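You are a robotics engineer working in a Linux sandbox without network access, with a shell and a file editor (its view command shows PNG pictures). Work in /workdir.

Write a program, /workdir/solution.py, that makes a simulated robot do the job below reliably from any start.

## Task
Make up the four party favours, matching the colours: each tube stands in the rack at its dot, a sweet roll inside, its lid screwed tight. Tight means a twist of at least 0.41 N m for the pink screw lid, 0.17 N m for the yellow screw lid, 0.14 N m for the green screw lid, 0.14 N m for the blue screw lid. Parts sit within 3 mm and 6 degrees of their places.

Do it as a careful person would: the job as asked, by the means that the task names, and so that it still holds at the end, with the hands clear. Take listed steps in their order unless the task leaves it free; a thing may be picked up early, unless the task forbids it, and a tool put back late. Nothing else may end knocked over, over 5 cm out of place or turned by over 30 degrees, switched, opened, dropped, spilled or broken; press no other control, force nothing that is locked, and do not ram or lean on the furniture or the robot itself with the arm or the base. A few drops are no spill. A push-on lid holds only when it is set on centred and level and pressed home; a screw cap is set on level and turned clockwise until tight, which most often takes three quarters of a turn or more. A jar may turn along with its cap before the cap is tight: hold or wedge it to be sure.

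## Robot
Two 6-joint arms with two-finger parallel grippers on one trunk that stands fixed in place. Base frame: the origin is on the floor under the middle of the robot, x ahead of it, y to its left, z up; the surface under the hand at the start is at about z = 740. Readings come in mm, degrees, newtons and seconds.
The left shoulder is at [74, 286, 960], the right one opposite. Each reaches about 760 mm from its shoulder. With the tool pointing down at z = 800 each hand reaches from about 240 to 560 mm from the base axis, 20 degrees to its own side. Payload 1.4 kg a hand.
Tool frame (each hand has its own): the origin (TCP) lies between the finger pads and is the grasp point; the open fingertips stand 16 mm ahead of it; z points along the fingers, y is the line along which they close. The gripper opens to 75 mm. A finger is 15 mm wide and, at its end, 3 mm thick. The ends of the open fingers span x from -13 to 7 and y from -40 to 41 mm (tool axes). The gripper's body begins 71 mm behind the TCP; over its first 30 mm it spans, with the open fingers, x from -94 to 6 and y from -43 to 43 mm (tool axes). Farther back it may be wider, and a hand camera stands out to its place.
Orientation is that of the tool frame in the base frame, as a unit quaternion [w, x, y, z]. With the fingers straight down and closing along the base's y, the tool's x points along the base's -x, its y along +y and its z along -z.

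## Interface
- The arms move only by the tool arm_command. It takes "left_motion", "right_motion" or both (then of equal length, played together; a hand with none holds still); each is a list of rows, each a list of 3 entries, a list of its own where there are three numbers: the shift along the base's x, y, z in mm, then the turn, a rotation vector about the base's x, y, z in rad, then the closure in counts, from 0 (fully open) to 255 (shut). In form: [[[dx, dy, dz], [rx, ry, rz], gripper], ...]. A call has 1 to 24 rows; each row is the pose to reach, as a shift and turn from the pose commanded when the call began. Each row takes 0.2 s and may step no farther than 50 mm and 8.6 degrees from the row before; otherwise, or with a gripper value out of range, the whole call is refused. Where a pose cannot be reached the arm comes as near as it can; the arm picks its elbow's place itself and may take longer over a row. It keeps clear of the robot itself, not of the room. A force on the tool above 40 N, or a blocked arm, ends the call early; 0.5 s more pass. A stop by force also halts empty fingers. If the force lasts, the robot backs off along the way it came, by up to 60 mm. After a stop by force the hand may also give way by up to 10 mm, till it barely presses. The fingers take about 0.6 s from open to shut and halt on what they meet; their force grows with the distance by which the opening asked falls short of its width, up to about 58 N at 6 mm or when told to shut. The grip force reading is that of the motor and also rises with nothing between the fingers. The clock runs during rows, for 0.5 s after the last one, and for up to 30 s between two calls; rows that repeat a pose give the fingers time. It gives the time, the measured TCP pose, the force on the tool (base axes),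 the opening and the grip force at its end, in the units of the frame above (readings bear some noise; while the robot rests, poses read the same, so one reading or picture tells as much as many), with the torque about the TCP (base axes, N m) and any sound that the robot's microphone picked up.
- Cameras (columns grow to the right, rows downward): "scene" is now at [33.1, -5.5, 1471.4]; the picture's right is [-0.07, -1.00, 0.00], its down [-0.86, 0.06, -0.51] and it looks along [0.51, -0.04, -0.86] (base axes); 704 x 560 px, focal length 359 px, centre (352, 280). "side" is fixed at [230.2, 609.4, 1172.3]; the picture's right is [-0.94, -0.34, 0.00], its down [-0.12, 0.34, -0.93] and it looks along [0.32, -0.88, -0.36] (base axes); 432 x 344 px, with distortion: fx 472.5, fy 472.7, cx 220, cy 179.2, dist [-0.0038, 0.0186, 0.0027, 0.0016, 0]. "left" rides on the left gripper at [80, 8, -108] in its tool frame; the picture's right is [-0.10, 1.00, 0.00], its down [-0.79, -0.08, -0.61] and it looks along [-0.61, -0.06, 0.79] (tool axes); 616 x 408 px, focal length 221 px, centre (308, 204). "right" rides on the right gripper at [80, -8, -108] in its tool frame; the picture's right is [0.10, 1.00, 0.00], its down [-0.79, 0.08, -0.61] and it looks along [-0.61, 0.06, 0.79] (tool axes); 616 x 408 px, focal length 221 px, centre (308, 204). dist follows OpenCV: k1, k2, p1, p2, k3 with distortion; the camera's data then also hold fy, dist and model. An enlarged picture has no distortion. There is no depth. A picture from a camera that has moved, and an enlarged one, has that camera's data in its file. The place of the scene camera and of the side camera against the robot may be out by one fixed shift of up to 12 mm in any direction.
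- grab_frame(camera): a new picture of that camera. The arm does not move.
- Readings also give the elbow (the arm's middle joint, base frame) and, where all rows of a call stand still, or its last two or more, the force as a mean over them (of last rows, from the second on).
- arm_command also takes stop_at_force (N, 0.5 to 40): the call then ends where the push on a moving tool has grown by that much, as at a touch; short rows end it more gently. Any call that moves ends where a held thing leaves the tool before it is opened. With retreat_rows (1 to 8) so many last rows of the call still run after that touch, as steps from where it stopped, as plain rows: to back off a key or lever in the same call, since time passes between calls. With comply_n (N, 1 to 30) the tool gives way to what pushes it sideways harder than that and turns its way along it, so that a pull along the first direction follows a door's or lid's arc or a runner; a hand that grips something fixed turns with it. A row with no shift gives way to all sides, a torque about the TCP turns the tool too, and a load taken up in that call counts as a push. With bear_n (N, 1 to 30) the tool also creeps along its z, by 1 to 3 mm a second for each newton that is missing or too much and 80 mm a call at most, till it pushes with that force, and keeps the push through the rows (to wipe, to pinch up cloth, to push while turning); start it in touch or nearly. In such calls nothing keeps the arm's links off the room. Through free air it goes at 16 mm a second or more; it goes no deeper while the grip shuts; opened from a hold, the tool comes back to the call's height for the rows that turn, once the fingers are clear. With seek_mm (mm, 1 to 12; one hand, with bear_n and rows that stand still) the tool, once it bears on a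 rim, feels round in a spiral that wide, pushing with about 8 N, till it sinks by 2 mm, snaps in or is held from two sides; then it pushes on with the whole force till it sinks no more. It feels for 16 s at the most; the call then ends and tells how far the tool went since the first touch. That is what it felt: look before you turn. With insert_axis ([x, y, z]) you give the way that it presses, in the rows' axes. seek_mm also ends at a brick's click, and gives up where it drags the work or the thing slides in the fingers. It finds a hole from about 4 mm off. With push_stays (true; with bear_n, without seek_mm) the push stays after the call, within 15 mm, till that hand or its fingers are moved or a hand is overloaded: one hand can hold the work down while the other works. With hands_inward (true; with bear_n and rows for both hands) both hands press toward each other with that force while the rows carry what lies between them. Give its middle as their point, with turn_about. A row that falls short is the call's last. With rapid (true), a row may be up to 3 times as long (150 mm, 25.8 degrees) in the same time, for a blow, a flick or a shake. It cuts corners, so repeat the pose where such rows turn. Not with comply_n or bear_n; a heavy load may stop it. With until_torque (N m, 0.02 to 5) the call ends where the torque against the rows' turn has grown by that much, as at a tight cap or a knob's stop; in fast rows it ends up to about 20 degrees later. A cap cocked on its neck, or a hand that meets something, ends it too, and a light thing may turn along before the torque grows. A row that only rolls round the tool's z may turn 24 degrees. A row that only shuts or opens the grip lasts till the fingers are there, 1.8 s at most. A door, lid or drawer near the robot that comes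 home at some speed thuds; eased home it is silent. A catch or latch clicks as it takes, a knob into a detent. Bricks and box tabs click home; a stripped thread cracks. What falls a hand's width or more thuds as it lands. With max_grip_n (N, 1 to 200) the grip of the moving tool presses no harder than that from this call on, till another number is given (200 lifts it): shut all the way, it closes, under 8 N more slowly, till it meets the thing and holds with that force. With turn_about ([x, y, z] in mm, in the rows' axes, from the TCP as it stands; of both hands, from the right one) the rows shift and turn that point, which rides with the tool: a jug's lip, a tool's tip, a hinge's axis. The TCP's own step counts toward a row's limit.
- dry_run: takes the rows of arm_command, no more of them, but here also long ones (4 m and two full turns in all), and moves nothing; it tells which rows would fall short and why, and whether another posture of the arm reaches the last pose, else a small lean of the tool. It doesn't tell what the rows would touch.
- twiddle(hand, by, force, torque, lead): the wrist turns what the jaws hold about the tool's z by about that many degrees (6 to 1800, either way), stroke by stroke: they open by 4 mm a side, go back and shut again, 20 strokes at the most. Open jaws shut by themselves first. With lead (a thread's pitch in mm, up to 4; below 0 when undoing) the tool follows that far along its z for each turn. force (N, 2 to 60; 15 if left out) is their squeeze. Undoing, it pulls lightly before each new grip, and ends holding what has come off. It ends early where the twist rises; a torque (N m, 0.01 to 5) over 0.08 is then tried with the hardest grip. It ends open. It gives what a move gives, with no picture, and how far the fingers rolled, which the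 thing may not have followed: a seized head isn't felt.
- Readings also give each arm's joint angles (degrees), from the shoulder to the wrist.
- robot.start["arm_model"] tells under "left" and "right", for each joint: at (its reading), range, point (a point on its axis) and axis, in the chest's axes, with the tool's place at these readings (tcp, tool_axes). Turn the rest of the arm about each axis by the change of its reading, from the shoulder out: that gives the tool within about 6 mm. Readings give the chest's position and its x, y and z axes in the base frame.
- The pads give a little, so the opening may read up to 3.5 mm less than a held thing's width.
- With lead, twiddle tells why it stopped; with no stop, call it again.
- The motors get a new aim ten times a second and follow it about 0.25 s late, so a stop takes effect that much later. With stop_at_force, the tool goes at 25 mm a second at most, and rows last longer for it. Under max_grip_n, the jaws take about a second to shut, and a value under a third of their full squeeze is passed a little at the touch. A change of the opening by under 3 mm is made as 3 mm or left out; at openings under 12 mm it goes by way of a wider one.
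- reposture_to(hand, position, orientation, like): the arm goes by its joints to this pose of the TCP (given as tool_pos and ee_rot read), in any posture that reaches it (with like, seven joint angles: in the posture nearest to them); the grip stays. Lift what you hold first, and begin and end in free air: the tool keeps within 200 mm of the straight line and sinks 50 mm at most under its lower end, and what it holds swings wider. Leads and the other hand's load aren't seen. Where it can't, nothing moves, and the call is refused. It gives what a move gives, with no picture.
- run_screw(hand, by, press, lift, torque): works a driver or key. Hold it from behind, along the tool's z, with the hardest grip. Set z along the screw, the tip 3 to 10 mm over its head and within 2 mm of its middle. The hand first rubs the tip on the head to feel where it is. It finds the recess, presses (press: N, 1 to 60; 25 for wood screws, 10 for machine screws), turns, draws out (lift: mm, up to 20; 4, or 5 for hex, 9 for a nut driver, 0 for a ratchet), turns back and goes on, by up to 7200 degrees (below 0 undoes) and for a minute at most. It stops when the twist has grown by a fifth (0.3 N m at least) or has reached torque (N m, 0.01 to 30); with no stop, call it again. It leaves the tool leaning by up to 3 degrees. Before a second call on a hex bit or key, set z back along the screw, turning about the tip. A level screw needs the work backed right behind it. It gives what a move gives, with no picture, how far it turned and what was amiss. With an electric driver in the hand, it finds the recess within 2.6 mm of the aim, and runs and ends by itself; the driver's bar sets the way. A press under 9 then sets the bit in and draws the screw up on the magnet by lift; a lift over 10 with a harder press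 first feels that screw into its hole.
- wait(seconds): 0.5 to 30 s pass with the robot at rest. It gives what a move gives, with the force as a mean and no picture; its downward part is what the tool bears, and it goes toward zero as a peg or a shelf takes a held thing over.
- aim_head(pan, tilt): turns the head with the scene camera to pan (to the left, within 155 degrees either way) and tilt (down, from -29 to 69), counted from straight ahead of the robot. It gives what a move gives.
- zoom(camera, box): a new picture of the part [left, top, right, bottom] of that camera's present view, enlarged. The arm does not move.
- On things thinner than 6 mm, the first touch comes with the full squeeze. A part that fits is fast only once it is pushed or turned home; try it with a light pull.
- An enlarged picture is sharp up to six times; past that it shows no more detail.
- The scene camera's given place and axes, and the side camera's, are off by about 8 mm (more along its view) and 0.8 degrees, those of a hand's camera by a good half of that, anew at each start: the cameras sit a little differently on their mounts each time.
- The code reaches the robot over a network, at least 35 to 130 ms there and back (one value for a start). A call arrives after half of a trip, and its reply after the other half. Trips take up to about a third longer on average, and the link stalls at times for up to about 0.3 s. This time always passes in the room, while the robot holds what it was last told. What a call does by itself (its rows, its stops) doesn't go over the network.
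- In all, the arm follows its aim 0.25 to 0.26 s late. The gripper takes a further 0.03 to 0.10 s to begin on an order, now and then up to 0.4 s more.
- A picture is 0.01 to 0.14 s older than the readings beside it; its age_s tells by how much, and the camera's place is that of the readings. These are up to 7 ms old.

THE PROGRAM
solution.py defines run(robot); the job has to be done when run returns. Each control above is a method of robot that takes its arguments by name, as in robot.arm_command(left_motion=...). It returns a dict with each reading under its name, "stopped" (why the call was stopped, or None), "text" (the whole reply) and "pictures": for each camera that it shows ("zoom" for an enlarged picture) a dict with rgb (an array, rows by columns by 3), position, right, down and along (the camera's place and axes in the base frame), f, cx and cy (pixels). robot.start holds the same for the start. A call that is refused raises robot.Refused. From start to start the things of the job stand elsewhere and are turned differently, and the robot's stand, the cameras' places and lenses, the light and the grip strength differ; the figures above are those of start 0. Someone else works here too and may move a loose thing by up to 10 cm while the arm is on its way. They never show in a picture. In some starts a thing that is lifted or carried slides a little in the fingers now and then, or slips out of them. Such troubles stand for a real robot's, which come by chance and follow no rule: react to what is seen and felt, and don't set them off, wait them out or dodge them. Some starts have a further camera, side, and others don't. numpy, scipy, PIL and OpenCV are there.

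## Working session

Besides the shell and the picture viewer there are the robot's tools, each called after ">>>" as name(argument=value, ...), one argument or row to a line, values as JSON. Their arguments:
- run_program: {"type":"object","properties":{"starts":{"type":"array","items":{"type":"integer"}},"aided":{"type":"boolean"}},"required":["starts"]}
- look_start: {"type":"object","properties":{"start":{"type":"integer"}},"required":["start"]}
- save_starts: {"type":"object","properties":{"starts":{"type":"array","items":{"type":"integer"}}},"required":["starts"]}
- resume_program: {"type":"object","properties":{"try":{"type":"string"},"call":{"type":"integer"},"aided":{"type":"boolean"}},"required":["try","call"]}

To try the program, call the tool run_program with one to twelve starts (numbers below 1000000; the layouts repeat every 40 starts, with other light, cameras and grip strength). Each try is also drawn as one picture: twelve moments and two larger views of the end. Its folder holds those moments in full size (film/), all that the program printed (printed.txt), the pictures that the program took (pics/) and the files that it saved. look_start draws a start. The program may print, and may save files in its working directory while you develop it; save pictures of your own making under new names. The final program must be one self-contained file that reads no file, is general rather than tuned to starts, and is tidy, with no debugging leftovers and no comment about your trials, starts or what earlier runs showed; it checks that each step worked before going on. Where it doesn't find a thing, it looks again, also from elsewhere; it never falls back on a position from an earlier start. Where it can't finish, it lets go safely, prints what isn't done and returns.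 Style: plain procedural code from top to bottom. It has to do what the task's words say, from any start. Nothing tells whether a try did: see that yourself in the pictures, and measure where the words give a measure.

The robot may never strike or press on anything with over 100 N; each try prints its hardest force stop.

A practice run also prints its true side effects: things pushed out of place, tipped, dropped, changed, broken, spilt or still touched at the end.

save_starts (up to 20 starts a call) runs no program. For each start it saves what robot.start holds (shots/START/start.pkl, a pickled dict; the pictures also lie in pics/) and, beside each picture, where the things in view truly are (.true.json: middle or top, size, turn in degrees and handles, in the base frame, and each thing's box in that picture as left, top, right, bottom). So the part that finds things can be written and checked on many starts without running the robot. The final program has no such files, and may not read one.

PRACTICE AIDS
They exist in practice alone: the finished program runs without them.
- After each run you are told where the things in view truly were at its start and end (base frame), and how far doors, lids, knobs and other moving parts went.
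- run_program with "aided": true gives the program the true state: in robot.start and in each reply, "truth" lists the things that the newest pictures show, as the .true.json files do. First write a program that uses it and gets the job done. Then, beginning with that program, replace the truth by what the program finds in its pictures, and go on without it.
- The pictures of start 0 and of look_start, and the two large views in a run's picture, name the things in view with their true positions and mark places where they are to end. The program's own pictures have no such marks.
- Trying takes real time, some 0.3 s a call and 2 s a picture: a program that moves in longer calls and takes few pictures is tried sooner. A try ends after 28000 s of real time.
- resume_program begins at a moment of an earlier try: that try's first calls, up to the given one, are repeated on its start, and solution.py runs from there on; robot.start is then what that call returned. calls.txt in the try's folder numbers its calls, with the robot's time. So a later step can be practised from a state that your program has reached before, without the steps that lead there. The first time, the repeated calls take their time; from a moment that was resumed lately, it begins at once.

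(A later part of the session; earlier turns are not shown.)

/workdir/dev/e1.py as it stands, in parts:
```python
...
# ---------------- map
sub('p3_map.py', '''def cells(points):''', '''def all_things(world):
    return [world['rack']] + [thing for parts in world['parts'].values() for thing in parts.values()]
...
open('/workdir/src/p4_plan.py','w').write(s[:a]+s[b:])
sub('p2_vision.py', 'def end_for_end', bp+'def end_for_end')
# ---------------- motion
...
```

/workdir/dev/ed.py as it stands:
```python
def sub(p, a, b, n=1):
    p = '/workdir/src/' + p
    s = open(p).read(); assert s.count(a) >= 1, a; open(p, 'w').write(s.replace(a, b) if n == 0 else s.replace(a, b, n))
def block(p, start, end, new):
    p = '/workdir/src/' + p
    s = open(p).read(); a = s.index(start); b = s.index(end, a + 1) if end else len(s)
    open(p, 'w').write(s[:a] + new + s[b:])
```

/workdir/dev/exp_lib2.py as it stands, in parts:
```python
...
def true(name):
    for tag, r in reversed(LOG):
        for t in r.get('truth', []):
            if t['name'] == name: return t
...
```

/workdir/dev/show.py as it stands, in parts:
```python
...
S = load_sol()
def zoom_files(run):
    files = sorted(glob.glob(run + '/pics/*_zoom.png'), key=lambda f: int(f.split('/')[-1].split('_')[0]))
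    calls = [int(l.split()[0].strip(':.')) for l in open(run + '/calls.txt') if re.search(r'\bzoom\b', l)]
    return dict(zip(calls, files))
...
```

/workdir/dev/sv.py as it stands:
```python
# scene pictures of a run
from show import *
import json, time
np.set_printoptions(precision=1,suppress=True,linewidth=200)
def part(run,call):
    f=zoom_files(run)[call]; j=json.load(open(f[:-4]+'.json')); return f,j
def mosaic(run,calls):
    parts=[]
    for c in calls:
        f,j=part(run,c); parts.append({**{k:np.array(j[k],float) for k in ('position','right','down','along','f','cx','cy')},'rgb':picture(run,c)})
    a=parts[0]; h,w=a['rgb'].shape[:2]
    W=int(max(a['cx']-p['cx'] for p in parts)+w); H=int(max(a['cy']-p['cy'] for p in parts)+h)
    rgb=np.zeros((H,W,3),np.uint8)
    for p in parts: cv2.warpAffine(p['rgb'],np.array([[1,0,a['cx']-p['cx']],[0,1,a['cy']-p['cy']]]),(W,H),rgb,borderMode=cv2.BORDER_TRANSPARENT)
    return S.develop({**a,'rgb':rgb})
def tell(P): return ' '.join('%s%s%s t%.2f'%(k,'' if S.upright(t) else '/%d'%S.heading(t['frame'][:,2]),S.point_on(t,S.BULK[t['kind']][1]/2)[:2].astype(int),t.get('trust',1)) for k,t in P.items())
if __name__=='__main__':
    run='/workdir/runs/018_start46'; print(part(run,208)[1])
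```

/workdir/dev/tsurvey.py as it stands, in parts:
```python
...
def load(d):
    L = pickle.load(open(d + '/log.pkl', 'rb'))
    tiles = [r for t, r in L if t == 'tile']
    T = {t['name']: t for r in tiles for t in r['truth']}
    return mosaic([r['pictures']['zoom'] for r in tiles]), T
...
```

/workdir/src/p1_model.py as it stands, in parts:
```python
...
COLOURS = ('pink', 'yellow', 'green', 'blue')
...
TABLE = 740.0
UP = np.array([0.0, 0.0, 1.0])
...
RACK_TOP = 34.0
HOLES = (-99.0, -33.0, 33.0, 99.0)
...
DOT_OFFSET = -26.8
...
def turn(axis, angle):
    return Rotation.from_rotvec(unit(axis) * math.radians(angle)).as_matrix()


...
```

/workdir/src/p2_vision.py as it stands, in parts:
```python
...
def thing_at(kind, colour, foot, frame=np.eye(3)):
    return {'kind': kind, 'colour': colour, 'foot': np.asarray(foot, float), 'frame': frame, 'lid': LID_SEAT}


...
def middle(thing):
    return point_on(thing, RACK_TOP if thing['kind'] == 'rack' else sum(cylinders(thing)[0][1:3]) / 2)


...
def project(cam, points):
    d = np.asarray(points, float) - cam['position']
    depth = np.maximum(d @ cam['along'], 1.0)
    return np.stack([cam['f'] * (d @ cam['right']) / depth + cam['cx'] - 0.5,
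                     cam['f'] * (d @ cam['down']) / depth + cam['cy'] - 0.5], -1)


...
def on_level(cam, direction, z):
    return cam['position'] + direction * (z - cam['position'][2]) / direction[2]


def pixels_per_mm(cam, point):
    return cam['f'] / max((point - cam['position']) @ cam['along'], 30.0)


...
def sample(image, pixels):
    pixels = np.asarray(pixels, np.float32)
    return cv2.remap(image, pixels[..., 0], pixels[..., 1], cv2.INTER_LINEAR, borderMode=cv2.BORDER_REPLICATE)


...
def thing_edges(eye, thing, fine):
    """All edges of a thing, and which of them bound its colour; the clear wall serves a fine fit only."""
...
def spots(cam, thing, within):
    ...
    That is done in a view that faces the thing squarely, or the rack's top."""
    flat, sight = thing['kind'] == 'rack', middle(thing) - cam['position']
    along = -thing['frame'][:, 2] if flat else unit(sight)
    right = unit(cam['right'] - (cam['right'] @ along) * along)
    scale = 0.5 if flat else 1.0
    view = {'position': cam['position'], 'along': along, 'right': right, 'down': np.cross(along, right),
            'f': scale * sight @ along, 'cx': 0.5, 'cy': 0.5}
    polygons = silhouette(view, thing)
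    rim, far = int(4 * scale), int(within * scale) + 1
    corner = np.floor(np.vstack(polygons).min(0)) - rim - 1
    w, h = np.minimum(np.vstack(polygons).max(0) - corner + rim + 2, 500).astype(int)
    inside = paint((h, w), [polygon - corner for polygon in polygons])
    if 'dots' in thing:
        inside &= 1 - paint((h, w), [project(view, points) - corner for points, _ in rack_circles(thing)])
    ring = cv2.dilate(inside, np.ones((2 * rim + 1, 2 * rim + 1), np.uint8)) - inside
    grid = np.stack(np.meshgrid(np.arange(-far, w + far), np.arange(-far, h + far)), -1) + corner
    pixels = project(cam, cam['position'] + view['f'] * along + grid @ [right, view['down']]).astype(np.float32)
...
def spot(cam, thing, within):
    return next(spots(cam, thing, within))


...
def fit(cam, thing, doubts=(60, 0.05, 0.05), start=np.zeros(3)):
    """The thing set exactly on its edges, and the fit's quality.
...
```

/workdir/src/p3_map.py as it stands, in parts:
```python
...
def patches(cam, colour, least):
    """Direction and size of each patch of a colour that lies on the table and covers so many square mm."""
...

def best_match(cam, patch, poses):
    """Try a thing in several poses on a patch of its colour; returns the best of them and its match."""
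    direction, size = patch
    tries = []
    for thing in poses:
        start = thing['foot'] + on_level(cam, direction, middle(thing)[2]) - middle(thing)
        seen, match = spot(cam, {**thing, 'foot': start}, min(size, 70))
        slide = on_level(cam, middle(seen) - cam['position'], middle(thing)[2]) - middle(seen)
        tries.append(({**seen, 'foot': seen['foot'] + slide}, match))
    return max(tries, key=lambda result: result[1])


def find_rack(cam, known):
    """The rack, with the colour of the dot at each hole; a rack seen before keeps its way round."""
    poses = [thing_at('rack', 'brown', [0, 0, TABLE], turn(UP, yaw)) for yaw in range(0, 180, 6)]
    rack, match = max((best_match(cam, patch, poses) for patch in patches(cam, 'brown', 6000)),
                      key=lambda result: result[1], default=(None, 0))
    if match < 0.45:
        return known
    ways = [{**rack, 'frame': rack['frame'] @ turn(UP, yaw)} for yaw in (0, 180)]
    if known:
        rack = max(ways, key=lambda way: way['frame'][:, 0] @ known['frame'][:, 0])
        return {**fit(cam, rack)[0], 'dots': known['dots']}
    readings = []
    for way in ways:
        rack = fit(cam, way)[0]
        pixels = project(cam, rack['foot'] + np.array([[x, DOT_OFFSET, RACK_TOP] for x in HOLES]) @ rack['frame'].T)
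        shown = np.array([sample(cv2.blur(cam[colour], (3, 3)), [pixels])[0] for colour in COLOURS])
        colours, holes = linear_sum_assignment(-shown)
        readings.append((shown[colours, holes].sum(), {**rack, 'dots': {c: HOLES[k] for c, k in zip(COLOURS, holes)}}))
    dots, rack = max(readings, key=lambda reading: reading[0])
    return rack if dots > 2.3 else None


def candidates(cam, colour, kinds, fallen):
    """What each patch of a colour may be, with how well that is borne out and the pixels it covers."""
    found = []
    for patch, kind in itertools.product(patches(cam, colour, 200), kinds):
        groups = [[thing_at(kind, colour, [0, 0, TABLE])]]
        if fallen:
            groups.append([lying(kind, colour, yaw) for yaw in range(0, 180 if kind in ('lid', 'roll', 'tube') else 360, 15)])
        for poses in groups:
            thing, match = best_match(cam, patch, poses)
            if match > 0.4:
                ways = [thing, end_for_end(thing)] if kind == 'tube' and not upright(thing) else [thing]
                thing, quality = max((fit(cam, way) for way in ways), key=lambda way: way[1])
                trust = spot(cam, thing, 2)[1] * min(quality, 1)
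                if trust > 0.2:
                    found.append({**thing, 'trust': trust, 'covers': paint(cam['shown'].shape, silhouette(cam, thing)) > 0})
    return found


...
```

View /workdir/dev/m.png

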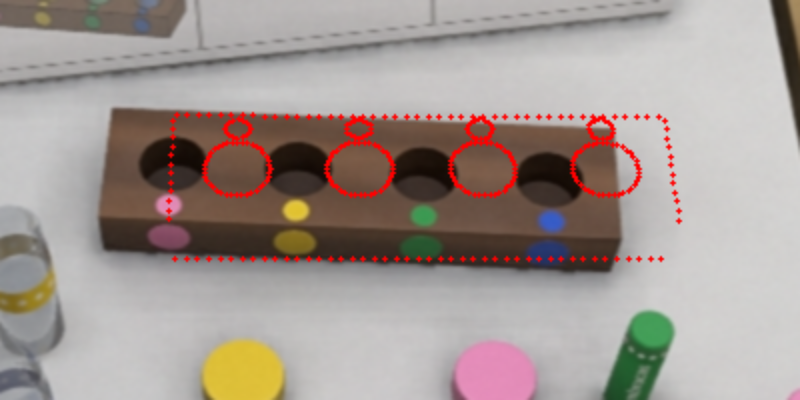

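```bash
cd /workdir; cp -r src bak/src5; grep -n zoom runs/022_start50/calls.txt | head -8 | cut -c1-200; for r in runs/022*; do echo $r; grep SURVEY $r/log.txt | awk '{printf "%s %s%s%s; ", $2,$4,$5,($5~/\]/?"":$6)}' | cut -c1-900; echo; done; python3 - <<'EOF'
import json,glob
for s in range(40):
    f=glob.glob('/workdir/shots/%d/pics/*scene*.true.json'%s)[0]
    for t in json.load(open(f))['things']:
        if 'rack' in t['name']: print(s,[int(v) for v in t['centre'][:2]],int(t['yaw']),end='; ')
EOF
```

```text
3:3 4.0 s zoom
7:7 11.0 s zoom
11:11 15.2 s zoom
12:12 15.3 s zoom
13:13 16.1 s zoom
14:14 16.1 s zoom
15:15 16.2 s zoom
16:16 16.3 s zoom
runs/022_start41
#12 [613.335.4]; #61 [613.335.4]; #99 [613.335.4]; #131 [613.335.4]; #209 [613.335.4]; #280 [612.835.2]; #310 [612.835.2]; #346 [612.835.2]; #378 [612.835.2]; #450 [612.835.2]; #480 [612.835.1]; #504 [612.835.1]; #539 [612.835.1]; #569 [612.835.1]; #645 [612.835.1]; #675 [612.835.2]; #702 [612.835.2]; #731 [612.835.1]; #761 [612.835.2]; #838 [612.835.2]; #945 [612.136.]; #984 [612.136.]; 

runs/022_start48
#12 [629.3-185.; #63 [629.3-185.; #95 [629.3-185.; #139 [629.3-185.; #216 [629.3-185.; #254 [629.1-184.; #278 [629.1-184.; #307 [629.1-184.; #345 [629.1-184.; #422 [629.1-184.; #454 [629.2-183.3]; #485 [629.1-183.2]; #523 [629.2-183.3]; #599 [629.1-183.3]; #626 [629.2-183.3]; #660 [629.3-182.7]; #683 [629.3-182.7]; #720 [629.3-182.7]; #750 [629.3-182.7]; #826 [629.3-182.6]; #852 [629.3-182.7]; #879 [629.4-187.4]; 

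runs/022_start49
#12 [595.8-82.5]; #71 [595.8-82.5]; #99 [595.8-82.5]; #180 [595.8-82.5]; #210 [595.8-82.6]; #234 [595.8-82.6]; #267 [595.8-82.6]; #276 [595.8-82.6]; #308 [595.8-82.6]; #385 [595.8-82.6]; #426 [593.7-84.7]; #447 [593.6-84.7]; #476 [593.6-84.7]; #503 [593.6-84.7]; #586 [593.6-84.7]; #617 [593.6-84.5]; #638 [593.6-84.5]; #673 [593.6-84.5]; #715 [593.6-84.5]; #785 [593.6-84.5]; #854 [590.6-84.8]; 

runs/022_start50
#24 [462.9-157.; #69 [492.5-116.3]; #105 [492.5-116.4]; #135 [492.5-116.2]; #207 [492.5-116.3]; #237 [492.5-116.3]; #271 [492.5-117.1]; #307 [492.5-117.1]; #328 [492.5-116.2]; #352 [492.5-116.2]; #376 [492.6-115.7]; #405 [488.9-149.8]; #432 [488.9-149.8]; #505 [488.9-149.7]; #534 [489.-148.8]; #580 [376.1425.7]; #603 [376.4426.]; #625 [374.4426.7]; #648 [376.8424.5]; #677 [375.3426.]; #706 [375.6427.7]; #778 [374.9426.5]; 

runs/022_start51
#12 [603.53.2]; #83 [603.53.2]; #115 [603.43.2]; #190 [603.43.1]; #286 [603.32.8]; #309 [603.42.8]; #344 [603.52.8]; #381 [603.52.8]; #452 [603.42.8]; #545 [603.52.7]; #630 [603.52.3]; #651 [603.42.3]; #682 [603.52.4]; #713 [603.42.3]; #793 [603.32.3]; #828 [603.42.7]; #851 [603.52.7]; #884 [603.52.7]; #914 [603.52.7]; #985 [603.42.7]; #1016 [603.42.8]; 

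runs/022_start52
#12 [578.110.3]; #79 [578.110.3]; #111 [578.110.3]; #210 [578.110.3]; #238 [578.110.2]; #269 [578.110.2]; #303 [578.110.2]; #383 [578.110.2]; #415 [578.110.1]; #445 [578.110.2]; #477 [578.110.2]; #549 [578.110.1]; #601 [576.69.1]; #624 [576.69.1]; #653 [576.69.1]; #661 [576.69.1]; #691 [576.69.1]; #768 [576.69.2]; #799 [576.69.2]; 

runs/022_start53
#16 [631.848.5]; #64 [631.848.5]; #96 [631.848.5]; #140 [631.848.5]; #246 [631.748.5]; #289 [630.547.7]; #313 [630.447.7]; #342 [630.547.7]; #388 [630.447.7]; #470 [630.547.7]; #544 [625.143.2]; #569 [624.943.2]; #602 [625.143.2]; #633 [624.943.2]; #711 [624.943.2]; #777 [624.942.9]; #799 [624.842.9]; #834 [624.942.9]; #864 [624.942.9]; #940 [624.942.9]; #981 [624.842.9]; #1019 [624.942.9]; #1054 [624.842.9]; #1089 [624.942.9]; #1140 [624.343.1]; #1176 [624.343.1]; #1220 [623.643.4]; 

runs/022_start54

0 [595, -96] 91; 1 [599, 26] -93; 2 [626, 9] -87; 3 [596, -64] -99; 4 [578, -31] -83; 5 [565, -96] -75; 6 [665, -114] -73; 7 [627, -31] -85; 8 [613, -181] 90; 9 [597, -78] -89; 10 [478, -142] -95; 11 [607, -4] 82; 12 [582, 3] -88; 13 [646, 41] 79; 14 [566, -47] -93; 15 [627, -52] 86; 16 [628, -157] -94; 17 [626, 4] -80; 18 [513, 17] -72; 19 [528, 12] 98; 20 [677, -134] -75; 21 [582, -74] 76; 22 [520, -22] -103; 23 [535, 40] -90; 24 [538, -231] 101; 25 [635, -32] 88; 26 [541, -162] 97; 27 [699, -47] -85; 28 [611, -173] -76; 29 [506, -29] -91; 30 [594, -44] -99; 31 [639, -15] -102; 32 [552, -85] -93; 33 [631, 3] -76; 34 [568, -91] -94; 35 [507, -151] -90; 36 [583, -132] 86; 37 [571, 5] -103; 38 [514, -124] 85; 39 [681, -10] -100; 
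```

```bash
cd /workdir/dev; export OMP_NUM_THREADS=1 OPENBLAS_NUM_THREADS=1; python3 - <<'EOF'
from ed import *
block('p3_map.py','def find_rack','def candidates','''def find_rack(cam, known):
    """The rack where its edges and the dots at its holes bear it out best; the dots of a known rack are kept."""
    def judge(start):
        rack, quality = fit(cam, start)
        pixels = project(cam, rack['foot'] + np.array([[x, DOT_OFFSET, RACK_TOP] for x in HOLES]) @ rack['frame'].T)
        shown = np.array([sample(cv2.blur(cam[colour], (3, 3)), [pixels])[0] for colour in COLOURS])
        dots = known['dots'] if known else dict(zip(COLOURS, np.array(HOLES)[linear_sum_assignment(-shown)[1]]))
        matched = np.mean([row[HOLES.index(dots[colour])] for colour, row in zip(COLOURS, shown)])
        return {**rack, 'dots': dots, 'trust': quality * (matched > (0 if known else 0.55)) * (1 + matched) / 2}

    rack = judge(known) if known else {'trust': 0.0}
    if rack['trust'] < 0.5:
        poses = [thing_at('rack', 'brown', [0, 0, TABLE], turn(UP, yaw)) for yaw in range(0, 180, 4)]
        for patch in patches(cam, 'brown', 6000):
            place, match = best_match(cam, patch, poses)
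            for yaw, shift in itertools.product((0, 180), (0, -10, 10) if match > 0.3 else ()):
                start = {**place, 'foot': place['foot'] + shift * place['frame'][:, 0], 'frame': place['frame'] @ turn(UP, yaw)}
                rack = max(rack, judge(start), key=lambda rack: rack['trust'])
    return rack if rack['trust'] > 0.3 else None


''')
sub('p2_vision.py',"rim, far = int(4 * scale), int(within * scale) + 1","rim, far = 4, int(within * scale) + 1")
EOF
cat > t11.py <<'EOF'
from sv import *
def surveys(run):
    z=zoom_files(run); sc=[]
    for c,f in z.items():
        j=json.load(open(f[:-4]+'.json'))
        if j['position'][2]>1400: sc.append((c,round(j['f'])))
    groups=[]
    for c,f in sc:
        if groups and c==groups[-1][-1][0]+1 and f==groups[-1][-1][1]: groups[-1].append((c,f))
        else: groups.append([(c,f)])
    return [[c for c,_ in g] for g in groups]
if __name__=='__main__':
  for run in sorted(glob.glob('/workdir/runs/02[12]*'))[int(sys.argv[1])::2]:
    G=surveys(run); out=[]; known=None
    G=G[:2]+G[2:-1][::-4][::-1]+G[-1:]
    for g in G:
        cam=mosaic(run,g); t=time.time(); r=S.find_rack(cam,None); t=time.time()-t
        k=S.find_rack(cam,known) if known else None
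        known=k or r or known
        out.append('%d:%s|%s'%(g[0],'None' if r is None else '%d,%d %.2f'%(*r['foot'][:2],r['trust']),'None' if k is None else '%.2f%s'%(k['trust'],'' if r and np.linalg.norm(r['foot']-k['foot'])<2 and r['dots']==k['dots'] else '!%d,%d'%(*k['foot'][:2],))))
    print(run[-11:],'%.1fs'%t,*out,sep='  ',flush=True)
EOF
python3 t11.py 0 > /tmp/a0 2>&1 & python3 t11.py 1 > /tmp/a1 2>&1; wait; cat /tmp/a0 /tmp/a1
```

```text
021_start40  0.7s  11:587,-118 0.54|None  39:587,-118 0.54|0.55  194:587,-119 0.56|0.57  375:587,-119 0.55|0.55  587:587,-119 0.55|0.55  760:587,-120 0.44|0.44  933:587,-119 0.45|0.45  940:None|None  992:None|None  1043:None|None  1090:587,-120 0.37|0.43  1140:587,-119 0.45|0.45  1147:None|None  1197:None|None  1199:None|None
021_start42  1.1s  11:606,5 0.87|None  40:606,5 0.86|0.87  188:606,6 0.79|0.78  249:606,6 0.79|0.77  308:606,6 0.79|0.79  490:606,6 0.70|0.70  684:606,6 0.62|0.62  739:606,6 0.62|0.61  854:606,6 0.63|0.63  886:606,5 0.51|0.51
021_start44  1.0s  11:571,-27 0.88|None  44:571,-27 0.87|0.87  85:571,-27 0.74|0.73  218:571,-27 0.88|0.87  389:571,-27 0.75|0.76  481:571,-27 0.77|0.78  489:571,-27 0.76|0.76
021_start46  2.0s  11:663,-103 0.56|None  44:664,-103 0.55|0.54  209:663,-102 0.51|0.52  320:663,-102 0.51|0.51  530:663,-102 0.48|0.50  720:663,-101 0.41|0.42  881:663,-101 0.40|0.41  918:664,-104 0.34|0.35
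022_start41  1.7s  11:613,35 0.96|None  60:613,35 0.96|0.96  208:613,35 0.96|0.96  377:612,35 0.85|0.85  538:612,35 0.75|0.75  701:612,35 0.65|0.65  944:612,36 0.65|0.65  983:612,35 0.55|0.55
022_start49  1.7s  11:595,-82 0.93|None  70:595,-82 0.93|0.93  179:595,-82 0.93|0.93  275:595,-82 0.82|0.82  446:593,-84 0.71|0.70  616:593,-84 0.61|0.61  784:593,-84 0.62|0.61  853:590,-84 0.47|0.47
022_start51  1.1s  11:603,3 0.72|None  82:603,3 0.73|0.70  189:603,3 0.72|0.71  380:603,2 0.66|0.67  650:603,2 0.56|0.54  827:603,2 0.47|0.47  984:603,2 0.46|0.46  1015:603,2 0.35|0.35
022_start53  1.1s  15:631,48 0.63|None  63:631,48 0.64|0.63  288:630,47 0.57|0.57  469:630,47 0.57|0.57  632:624,43 0.52|0.52  833:624,42 0.36|0.36  1018:624,42 0.37|0.37  1175:624,43 0.38|0.38  1219:623,43 0.39|0.39
021_start41  1.6s  11:613,35 0.96|None  52:613,35 0.96|0.96  202:613,35 0.96|0.96  344:613,35 0.86|0.86  559:613,35 0.87|0.87  665:613,35 0.87|0.87  692:613,35 0.87|0.87
021_start43  1.2s  11:584,-58 0.54|None  38:584,-59 0.53|0.51  84:584,-56 0.39|0.39  169:None|None  342:584,-57 0.47|0.47  414:584,-56 0.47|0.47  599:584,-56 0.44|0.44  765:584,-60 0.35|0.36  899:584,-55 0.36|0.37!584,-59  935:None|None
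021_start45  1.5s  13:526,-94 0.44|None  20:526,-94 0.44|0.44  200:526,-93 0.39|0.39  364:525,-92 0.33|0.33  485:525,-91 0.35|0.35  661:527,-96 0.30|0.30  750:528,-95 0.31|0.31  825:527,-95 0.31|0.31  898:None|None  973:None|None  1051:None|None  1119:None|None  1185:None|None  1251:None|None  1327:None|None  1398:None|None  1466:None|None  1534:None|None  1604:None|None  1670:None|None  1749:None|None  1825:None|None  1891:None|None  1963:None|None  2038:None|None  2109:None|None  2176:None|None  2246:None|None  2318:None|None  2387:None|None  2457:None|None  2543:None|None  2613:None|None  2680:None|None  2751:527,-96 0.31|0.31  2830:None|None  2898:None|None  2970:527,-96 0.30|0.30  3038:None|None  3112:None|None  3179:None|None  3259:None|None  3261:None|None
021_start47  1.3s  11:614,-30 0.70|None  42:614,-31 0.70|0.69  74:614,-31 0.70|0.69  278:614,-30 0.61|0.59  455:614,-29 0.54|0.52  556:614,-29 0.54|0.53  720:614,-29 0.55|0.55  970:615,-30 0.45|0.45  1013:615,-30 0.44|0.44
022_start48  1.4s  11:629,-184 0.51|None  62:629,-184 0.51|0.51  215:629,-185 0.50|0.50  344:629,-184 0.49|0.49  522:629,-183 0.48|0.48  682:629,-182 0.35|0.35  851:629,-182 0.35|0.35  878:None|None
022_start50  2.1s  11:488,-149 0.52|None  13:489,-150 0.33|0.33  104:488,-149 0.52|0.51  264:488,-149 0.52|0.51  300:488,-149 0.52|0.52  327:488,-149 0.52|0.52  431:488,-149 0.51|0.51  602:488,-149 0.42|0.42  705:488,-149 0.42|0.42  777:488,-149 0.42|0.42
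022_start52  1.1s  11:578,10 0.89|None  12:578,10 0.89|0.90  110:578,10 0.89|0.89  237:578,10 0.82|0.82  302:578,10 0.82|0.82  414:578,10 0.73|0.72  476:578,10 0.73|0.73  600:576,9 0.63|0.63  652:576,9 0.63|0.64  690:576,9 0.63|0.63  798:576,9 0.52|0.52  799:576,9 0.53|0.53
022_start54  1.5s  11:550,-38 0.59|None  13:550,-39 0.39|0.39  39:550,-38 0.58|0.57  67:550,-38 0.58|0.57  95:550,-38 0.58|0.58  123:550,-38 0.58|0.57  151:550,-38 0.58|0.58  153:550,-39 0.37|0.37
```

```bash
cd /workdir/dev; export OMP_NUM_THREADS=1 OPENBLAS_NUM_THREADS=1; python3 - <<'EOF'
from ed import *
block('p3_map.py','def best_match','def candidates','''def at_level(cam, seen, thing):
    """What was seen, slid along the line of sight to the height at which the thing is."""
    slide = on_level(cam, middle(seen) - cam['position'], middle(thing)[2]) - middle(seen)
    return {**seen, 'foot': seen['foot'] + slide}


def best_match(cam, patch, poses):
    """Try a thing in several poses on a patch of its colour; returns the best of them and its match."""
    direction, size = patch
    tries = []
    for thing in poses:
        start = thing['foot'] + on_level(cam, direction, middle(thing)[2]) - middle(thing)
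        seen, match = spot(cam, {**thing, 'foot': start}, min(size, 70))
        tries.append((at_level(cam, seen, thing), match))
    return max(tries, key=lambda result: result[1])


def judge_rack(cam, start, known):
    """The rack fitted from a start, with how well that is borne out; an unknown one must show its four dots."""
    rack, trust = fit(cam, start, (60, 15, 0.05))
    if known:
        dots, plain = known['dots'], rack['frame'][:, 0] @ known['frame'][:, 0] > 0
    else:
        pixels = project(cam, rack['foot'] + np.array([[x, DOT_OFFSET, RACK_TOP] for x in HOLES]) @ rack['frame'].T)
        shown = np.array([sample(cv2.blur(cam[colour], (3, 3)), [pixels])[0] for colour in COLOURS])
        colours, holes = linear_sum_assignment(-shown)
        dots, plain = {colour: HOLES[k] for colour, k in zip(COLOURS, holes)}, shown[colours, holes].sum() > 2.3
    return {**at_level(cam, rack, start), 'dots': dots, 'trust': trust * plain}


def find_rack(cam, known):
    """The rack, with the colour of the dot at each hole; it is sought first where it was."""
    rack = judge_rack(cam, known, known) if known else {'trust': 0.0}
    if rack['trust'] < 0.6:
        poses = [thing_at('rack', 'brown', [0, 0, TABLE], turn(UP, yaw)) for yaw in range(0, 180, 4)]
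        for patch in patches(cam, 'brown', 6000):
            place, match = best_match(cam, patch, poses)
            for yaw, shift in itertools.product((0, 180), (0, -10, 10) if match > 0.3 else ()):
                start = {**place, 'foot': place['foot'] + shift * place['frame'][:, 0], 'frame': place['frame'] @ turn(UP, yaw)}
                rack = max(rack, judge_rack(cam, start, known), key=lambda rack: rack['trust'])
    return rack if rack['trust'] > 0.4 else None


''')
EOF
sed -i 's/G=G\[:2\]+G\[2:-1\]\[::-4\]\[::-1\]+G\[-1:\]/G=G[:1]+G[2:-1][::-5][::-1][:6]+G[-1:]/' t11.py
python3 t11.py 0 > /tmp/a0 2>&1 & python3 t11.py 1 > /tmp/a1 2>&1; wait; cat /tmp/a0 /tmp/a1
```

```text
021_start40  0.7s  11:587,-118 0.87|None  163:587,-118 0.88|0.88  375:587,-118 0.75|0.75  671:587,-118 0.75|0.75  874:587,-118 0.62|0.62  938:None|None  992:None|None  1199:None|None
021_start42  1.0s  11:606,5 0.95|None  148:606,5 0.95|0.95  249:606,5 0.83|0.83  340:606,5 0.83|0.83  556:606,5 0.76|0.76  711:None|None  854:606,5 0.66|0.66  886:606,5 0.55|0.55
021_start44  1.1s  11:571,-27 0.94|None  174:571,-27 0.93|0.92  364:571,-27 0.84|0.83  481:571,-27 0.83|0.84  489:571,-27 0.82|0.82
021_start46  2.2s  11:664,-103 0.95|None  234:664,-103 0.85|0.85  448:664,-103 0.77|0.77  697:664,-103 0.67|0.67  881:664,-103 0.66|0.66  918:664,-103 0.54|0.54
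022_start41  1.6s  11:613,35 0.96|None  279:612,35 0.86|0.86  479:612,35 0.75|0.75  674:612,35 0.64|0.64  944:612,36 0.65|0.65  983:612,35 0.55|0.55
022_start49  1.7s  11:595,-82 0.95|None  209:595,-82 0.85|0.85  384:595,-82 0.84|0.85  585:593,-84 0.74|0.73  784:593,-84 0.65|0.65  853:590,-84 0.52|0.52
022_start51  1.1s  11:603,3 0.87|None  285:603,2 0.77|0.76  544:603,2 0.76|0.76  792:603,2 0.65|0.65  984:603,3 0.55|0.55  1015:603,3 0.43|0.43
022_start53  1.0s  15:631,48 0.86|None  288:630,48 0.75|0.75  543:625,44 0.64|0.63  776:625,44 0.51|0.51  980:625,44 0.51|0.51  1175:624,44 0.52|0.52  1219:624,44 0.52|0.52
021_start41  1.7s  11:613,35 0.96|None  287:613,35 0.86|0.86  498:613,35 0.87|0.86  665:613,35 0.87|0.87  692:613,35 0.87|0.87
021_start43  1.0s  11:584,-58 0.94|None  82:584,-58 0.94|0.94  169:None|None  370:585,-58 0.86|0.85  532:585,-58 0.76|0.76  733:585,-58 0.67|0.66  899:585,-58 0.67|0.67  935:585,-58 0.58|0.58
021_start45  1.6s  13:527,-93 0.95|None  228:527,-93 0.88|0.88  424:527,-93 0.78|0.78  608:527,-93 0.69|0.69  750:527,-93 0.76|0.76  827:527,-93 0.64|0.64  938:527,-93 0.68|0.68  3261:527,-93 0.66|0.66
021_start47  1.5s  11:615,-30 0.96|None  74:615,-30 0.95|0.95  313:615,-30 0.85|0.85  521:615,-30 0.77|0.76  646:615,-30 0.75|0.75  970:615,-30 0.67|0.66  1013:615,-30 0.66|0.66
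022_start48  1.4s  11:628,-184 0.86|None  253:628,-184 0.73|0.73  453:628,-184 0.62|0.61  659:628,-184 0.51|0.51  851:628,-184 0.51|0.51  878:None|None
022_start50  2.2s  11:488,-150 0.94|None  68:488,-150 0.94|0.94  264:488,-150 0.94|0.94  302:488,-150 0.95|0.95  375:488,-150 0.94|0.94  579:488,-150 0.76|0.76  705:488,-150 0.77|0.76  777:488,-150 0.77|0.77
022_start52  1.0s  11:578,10 0.96|None  209:578,10 0.96|0.96  269:578,10 0.86|0.86  414:578,10 0.76|0.77  477:578,10 0.75|0.75  623:576,9 0.67|0.66  661:576,9 0.64|0.63  799:576,9 0.56|0.56
022_start54  1.4s  11:550,-39 0.96|None  41:550,-39 0.95|0.95  81:550,-39 0.96|0.96  111:550,-39 0.95|0.95  151:550,-39 0.96|0.96  153:550,-39 0.95|0.95
```

```bash
cd /workdir/dev; export OMP_NUM_THREADS=1 OPENBLAS_NUM_THREADS=1; cat > t12.py <<'EOF'
from t11 import *
ims=[]
for run,c in (('021_start40',938),('021_start42',711),('021_start43',169),('022_start48',878)):
    run='/workdir/runs/'+run
    G=surveys(run); g=[g for g in G if g[0]==c][0]; print(g)
    known=S.find_rack(mosaic(run,G[0]),None)
    cam=mosaic(run,g); r=S.judge_rack(cam,known,known); print(r['foot'],r['trust'])
    u=S.project(cam,r['foot']).astype(int); k=int(S.pixels_per_mm(cam,r['foot'])*200)
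    im=np.clip(cam['image'][:,:,::-1],0,255).astype(np.uint8).copy()
    for p in S.project(cam,S.thing_edges(cam['position'],r,False)[0]): cv2.circle(im,tuple(int(v) for v in p),0,(0,0,255),-1)
    im=cv2.copyMakeBorder(im,k,k,k,k,0)
    ims.append(cv2.resize(im[u[1]+k-k*2//3:u[1]+k+k//3,u[0]:u[0]+2*k],(560,280)))
cv2.imwrite('m.png',np.vstack([np.hstack(ims[:2]),np.hstack(ims[2:])]))
EOF
python3 t12.py
```

```text
[938, 939]
[ 587.8 -118.8  740. ] 0.0Traceback (most recent call last):
  File "/workdir/dev/t12.py", line 12, in <module>
    ims.append(cv2.resize(im[u[1]+k-k*2//3:u[1]+k+k//3,u[0]:u[0]+2*k],(560,280)))
               ~~~~~~~~~~^^^^^^^^^^^^^^^^^^^^^^^^^^^^^^^^^^^^^^^^^^^^^^^^^^^^^^^
cv2.error: OpenCV(4.12.0) /io/opencv/modules/imgproc/src/resize.cpp:4208: error: (-215:Assertion failed) !ssize.empty() in function 'resize'
```

View /workdir/dev/m.png

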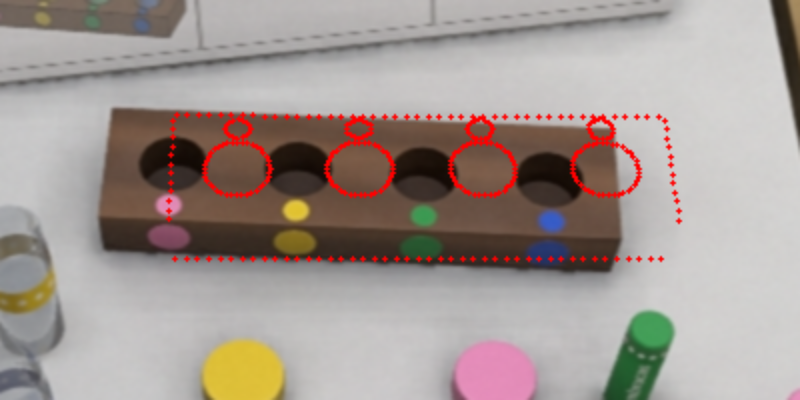

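```bash
cd /workdir/dev; export OMP_NUM_THREADS=1 OPENBLAS_NUM_THREADS=1; cat > t12.py <<'EOF'
from t11 import *
ims=[]
for run,c in (('021_start40',938),('021_start42',711),('021_start43',169),('022_start48',878)):
    run='/workdir/runs/'+run
    G=surveys(run); i=[g[0] for g in G].index(c); g=G[i]; print(G[i-1:i+2])
    known=S.find_rack(mosaic(run,G[0]),None)
    cam=mosaic(run,g); r=S.judge_rack(cam,known,known); print(r['foot'],r['trust'],cam['rgb'].shape,S.project(cam,r['foot']))
    im=np.clip(cam['image'][:,:,::-1],0,255).astype(np.uint8).copy()
    for p in S.project(cam,S.thing_edges(cam['position'],r,False)[0]): cv2.circle(im,tuple(int(v) for v in p),0,(0,0,255),-1)
    ims.append(cv2.resize(im,(600,360),interpolation=cv2.INTER_AREA))
cv2.imwrite('m.png',np.vstack([np.hstack(ims[:2]),np.hstack(ims[2:])]))
EOF
python3 t12.py
```

```text
[[937], [938, 939], [940]]
[ 587.8 -118.8  740. ] 0.0 (560, 1280, 3) [1074.5 -191.6]
[[708, 709, 710], [711, 712, 713], [739, 740]]
[606.2   5.9 740. ] 0.0 (560, 1861, 3) [ 860.5 -217.6]
[[166, 167, 168], [169, 170, 171], [250, 251]]
[585.  -58.1 740. ] 0.0 (560, 1859, 3) [ 970.9 -188.1]
[[851, 852], [878, 879]]
[ 628.8 -185.5  740. ] 0.37722419928825623 (560, 950, 3) [604.4 147.6]
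```

View /workdir/dev/m.png

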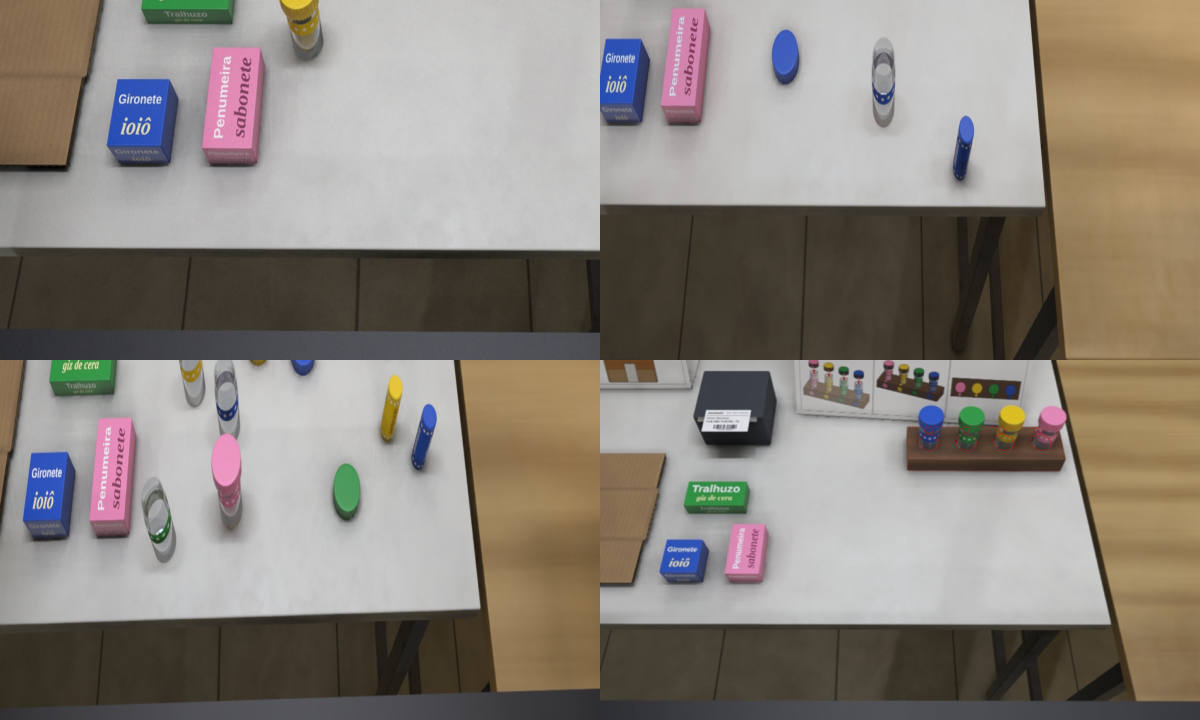

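```bash
cd /workdir/dev; export OMP_NUM_THREADS=1 OPENBLAS_NUM_THREADS=1; python3 - <<'EOF'
from ed import *
sub('p3_map.py',"return rack if rack['trust'] > 0.4 else None","return rack if rack['trust'] > (0.3 if known else 0.5) else known")
EOF
for s in 41 48 49 51 52 53; do echo "== $s"; grep -E "fit .* rack|^STEP.*rack" ../runs/022_start$s/log.txt | sed -E 's/ +/ /g; s/.*fit (#[0-9]+) brown rack q([-0-9.]+).*/\1:\2/; s/STEP ([a-z]+) ([a-z]+) room.*tilt/\n\1 \2 tilt/' | tr '\n' ' ' | sed -E 's/  +/\n/g' | cut -c1-330; echo; done
```

```text
== 41
 green right tilt 40 #223:0.99 #226:1.00 #228:1.00 #230:1.00 #232:1.00 #234:1.00 #236:0.99 #238:0.99 #240:0.99 #243:0.99 #245:1.00 #247:0.99 #249:0.99 #251:1.00 #253:0.99 #255:1.00 #257:1.00 #259:0.99 #261:1.00 #263:0.99 #265:0.99 #267:1.00 #269:1.00 #271:1.00 #273:0.94
blue right tilt 30 #463:0.97 #466:0.95 #468:0.98 #470:0.98 #472:0.95 #474:0.98
pink left tilt 30 #658:0.98 #661:0.95 #663:1.00 #665:0.99 #667:1.00 #669:0.99
yellow left tilt 40 #854:0.88 #857:0.98 #859:0.97 #861:0.97 #863:0.98 #865:0.98 #867:0.98 #869:0.96 #871:0.91 #873:0.95 #876:0.94 #878:0.96 #880:0.98 #882:0.98 #884:0.95 #886:0.98 #888:0.98 #890:1.00 #892:0.98 #894:0.98 #896:0.98 #898:0.98 #900:0.98 #902:0.95 #904:0.98 #906:0.97 #908:0.97 #910:0.98 #912:1.00 #914:0.98 #916:0.97 
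yellow left tilt 65 #959:0.59 #962:0.91 #964:1.00 #966:0.98 #968:0.96 #970:1.00 #972:0.98 #974:0.94 #976:0.87 #978:0.87 

== 48
 pink right tilt 30 #231:0.89 #234:0.89 #236:0.87 #238:0.89 #240:0.89 #242:0.89 #244:0.87 #246:0.86 #248:0.81
yellow right tilt 50 #437:0.77 #440:0.89 #442:0.80 #444:0.82 #446:0.81 #448:0.83
green left tilt 65 #612:0.17
green right tilt 30 #641:0.92 #644:0.87 #646:0.87 #648:0.82 #650:0.81 #652:0.88 #654:0.83
blue left tilt 58 #839:0.17
blue right tilt 40 #864:0.92 #867:0.86 #869:0.87 #871:0.57 #873:0.62 

== 49
 pink left tilt 40 #192:0.99 #195:0.95 #197:0.97 #199:0.97 #201:0.92 #203:0.99
yellow right tilt 40 #398:1.00 #401:1.00 #403:1.00 #405:1.00 #407:0.96 #409:0.99 #412:0.98 #414:0.89 #416:1.00 #418:0.82 #420:0.97
blue right tilt 30 #598:1.00 #601:0.99 #603:1.00 #605:1.00 #607:1.00 #609:1.00 #611:0.94
green right tilt 40 #800:1.00 #803:0.92 #805:0.58 #807:0.75 #809:0.72 #811:0.85 #813:0.81 #815:0.63 #817:0.80 #819:0.81 #821:0.91 #823:0.80 #825:0.74 #827:0.82 #829:0.83 #831:0.84 #833:0.66 #835:0.93 #837:0.78 #840:0.91 #842:0.93 #844:0.92 #846:0.85 #848:0.80 

== 51
 pink right tilt 30 #203:0.86 #206:0.88 #208:0.87 #210:0.87 #212:0.86 #214:0.86 #216:0.87 #218:0.86 #220:0.85 #222:0.86 #224:0.87 #226:0.86 #228:0.88 #230:0.87 #232:0.87 #234:0.89 #236:0.85 #238:0.85 #240:0.86 #242:0.86 #244:0.87 #246:0.87 #248:0.87 #250:0.86 #252:0.88 #254:0.87 #256:0.86 #258:0.86 #260:0.88 #262:0.87 #264:0.87 
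yellow left tilt 58 #464:0.57 #467:0.80 #469:0.87 #471:0.95 #473:0.90 #475:0.92 #477:0.90 #479:0.55 #481:0.92 #483:0.85 #485:0.95 #487:0.59 #489:0.95 #491:0.50 #493:0.84 #495:0.95 #497:0.90 #499:0.95 #501:0.57 #503:0.74 #505:0.92 #507:0.57 #509:0.94 #511:0.52 #513:0.53 #515:0.95 #517:0.85 #519:0.51 #521:0.68 #523:0.95 #525:0.80 
yellow right tilt 40 #557:0.92 #560:0.92 #562:0.93 #564:0.93 #566:0.93 #568:0.92 #570:0.92 #572:0.93 #574:0.90 #576:0.91 #578:0.93 #580:0.89 #582:0.92 #584:0.92 #586:0.87 #588:0.87 #590:0.91 #592:0.90 #594:0.86 #596:0.90 #598:0.88 #600:0.91 #602:0.93 #604:0.90 #606:0.90 #608:0.93 #610:0.89 #612:0.92 #614:0.91 #616:0.90 #618:0.88
blue left tilt 40 #805:0.88 #808:0.87 #810:0.89 #812:0.87 #814:0.87 #816:0.86 #818:0.86 #820:0.85 #822:0.82
green left tilt 40 #998:0.95 #1001:0.95 #1003:0.98 #1005:0.72 #1007:0.75 #1009:0.60 

== 52
 pink left tilt 30 #223:0.98 #226:0.97 #228:1.00 #230:0.99 #232:0.99
yellow right tilt 50 #399:1.00 #402:1.00 #404:1.00 #406:1.00 #408:0.87
green right tilt 40 #563:1.00 #566:0.99 #568:0.99 #570:1.00 #572:1.00 #574:1.00 #576:1.00 #578:1.00 #580:1.00 #582:0.99 #584:0.99 #587:0.98 #589:0.99 #591:1.00 #593:1.00 #595:0.93
blue right tilt 30 #782:1.00 #785:0.98 #787:1.00 #789:1.00 #791:1.00 #793:1.00 

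== 53
 yellow left tilt 50 #258:0.86 #261:0.82 #263:0.84 #265:0.83 #267:0.83 #269:0.84 #271:0.80 #273:0.78 #276:0.78 #278:0.78 #280:0.72 #282:0.75
pink right tilt 50 #486:0.82 #489:0.83 #491:0.80 #493:0.80 #495:0.80 #497:0.87 #499:0.82 #501:0.84 #503:0.81 #505:0.81 #507:0.85 #509:0.82 #512:0.78 #514:0.85 #516:0.83 #518:0.86 #520:0.83 #522:0.89 #524:0.84 #526:0.82 #528:0.81 #530:0.87 #532:0.86 #534:0.85 #536:0.82 #538:0.75
green left tilt 58 #725:0.52 #728:0.71 #730:0.72 #732:0.45 #734:0.65 #736:0.42 #738:0.70 #740:0.75 #742:0.75 #744:0.42 #746:0.76 #748:0.75 #750:0.65 #752:0.67 #754:0.72 #756:0.42 #758:0.74 #760:0.77 #762:0.67 #764:0.65 #766:0.77 #768:0.52 #770:0.72
blue left tilt 58 #954:0.50 #957:0.67 #959:0.55 #961:0.70 #963:0.65 #965:0.70 #967:0.30
blue left tilt 58 #994:0.60 #997:0.62 #999:0.50 #1001:0.57 #1003:0.67 #1005:0.37
blue left tilt 58 #1032:0.47 #1035:0.72 #1037:0.65 #1039:0.25
blue left tilt 58 #1068:0.55 #1071:0.67 #1073:0.67 #1075:0.32
blue left tilt 50 #1102:0.83 #1105:0.81 #1107:0.82 #1109:0.85 #1111:0.70 #1113:0.67 #1115:0.65 #1117:0.85 #1119:0.52 #1121:0.56 #1123:0.48 #1126:0.27
blue left tilt 58 #1155:0.65 #1158:0.59 #1160:0.60 #1162:0.25
blue left tilt 50 #1189:0.86 #1192:0.83 #1194:0.85 #1196:0.52 #1198:0.77 #1200:0.52 #1202:0.50 #1204:0.45 #1207:0.24
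blue left tilt 58 #1234:0.52 #1237:0.34 
```

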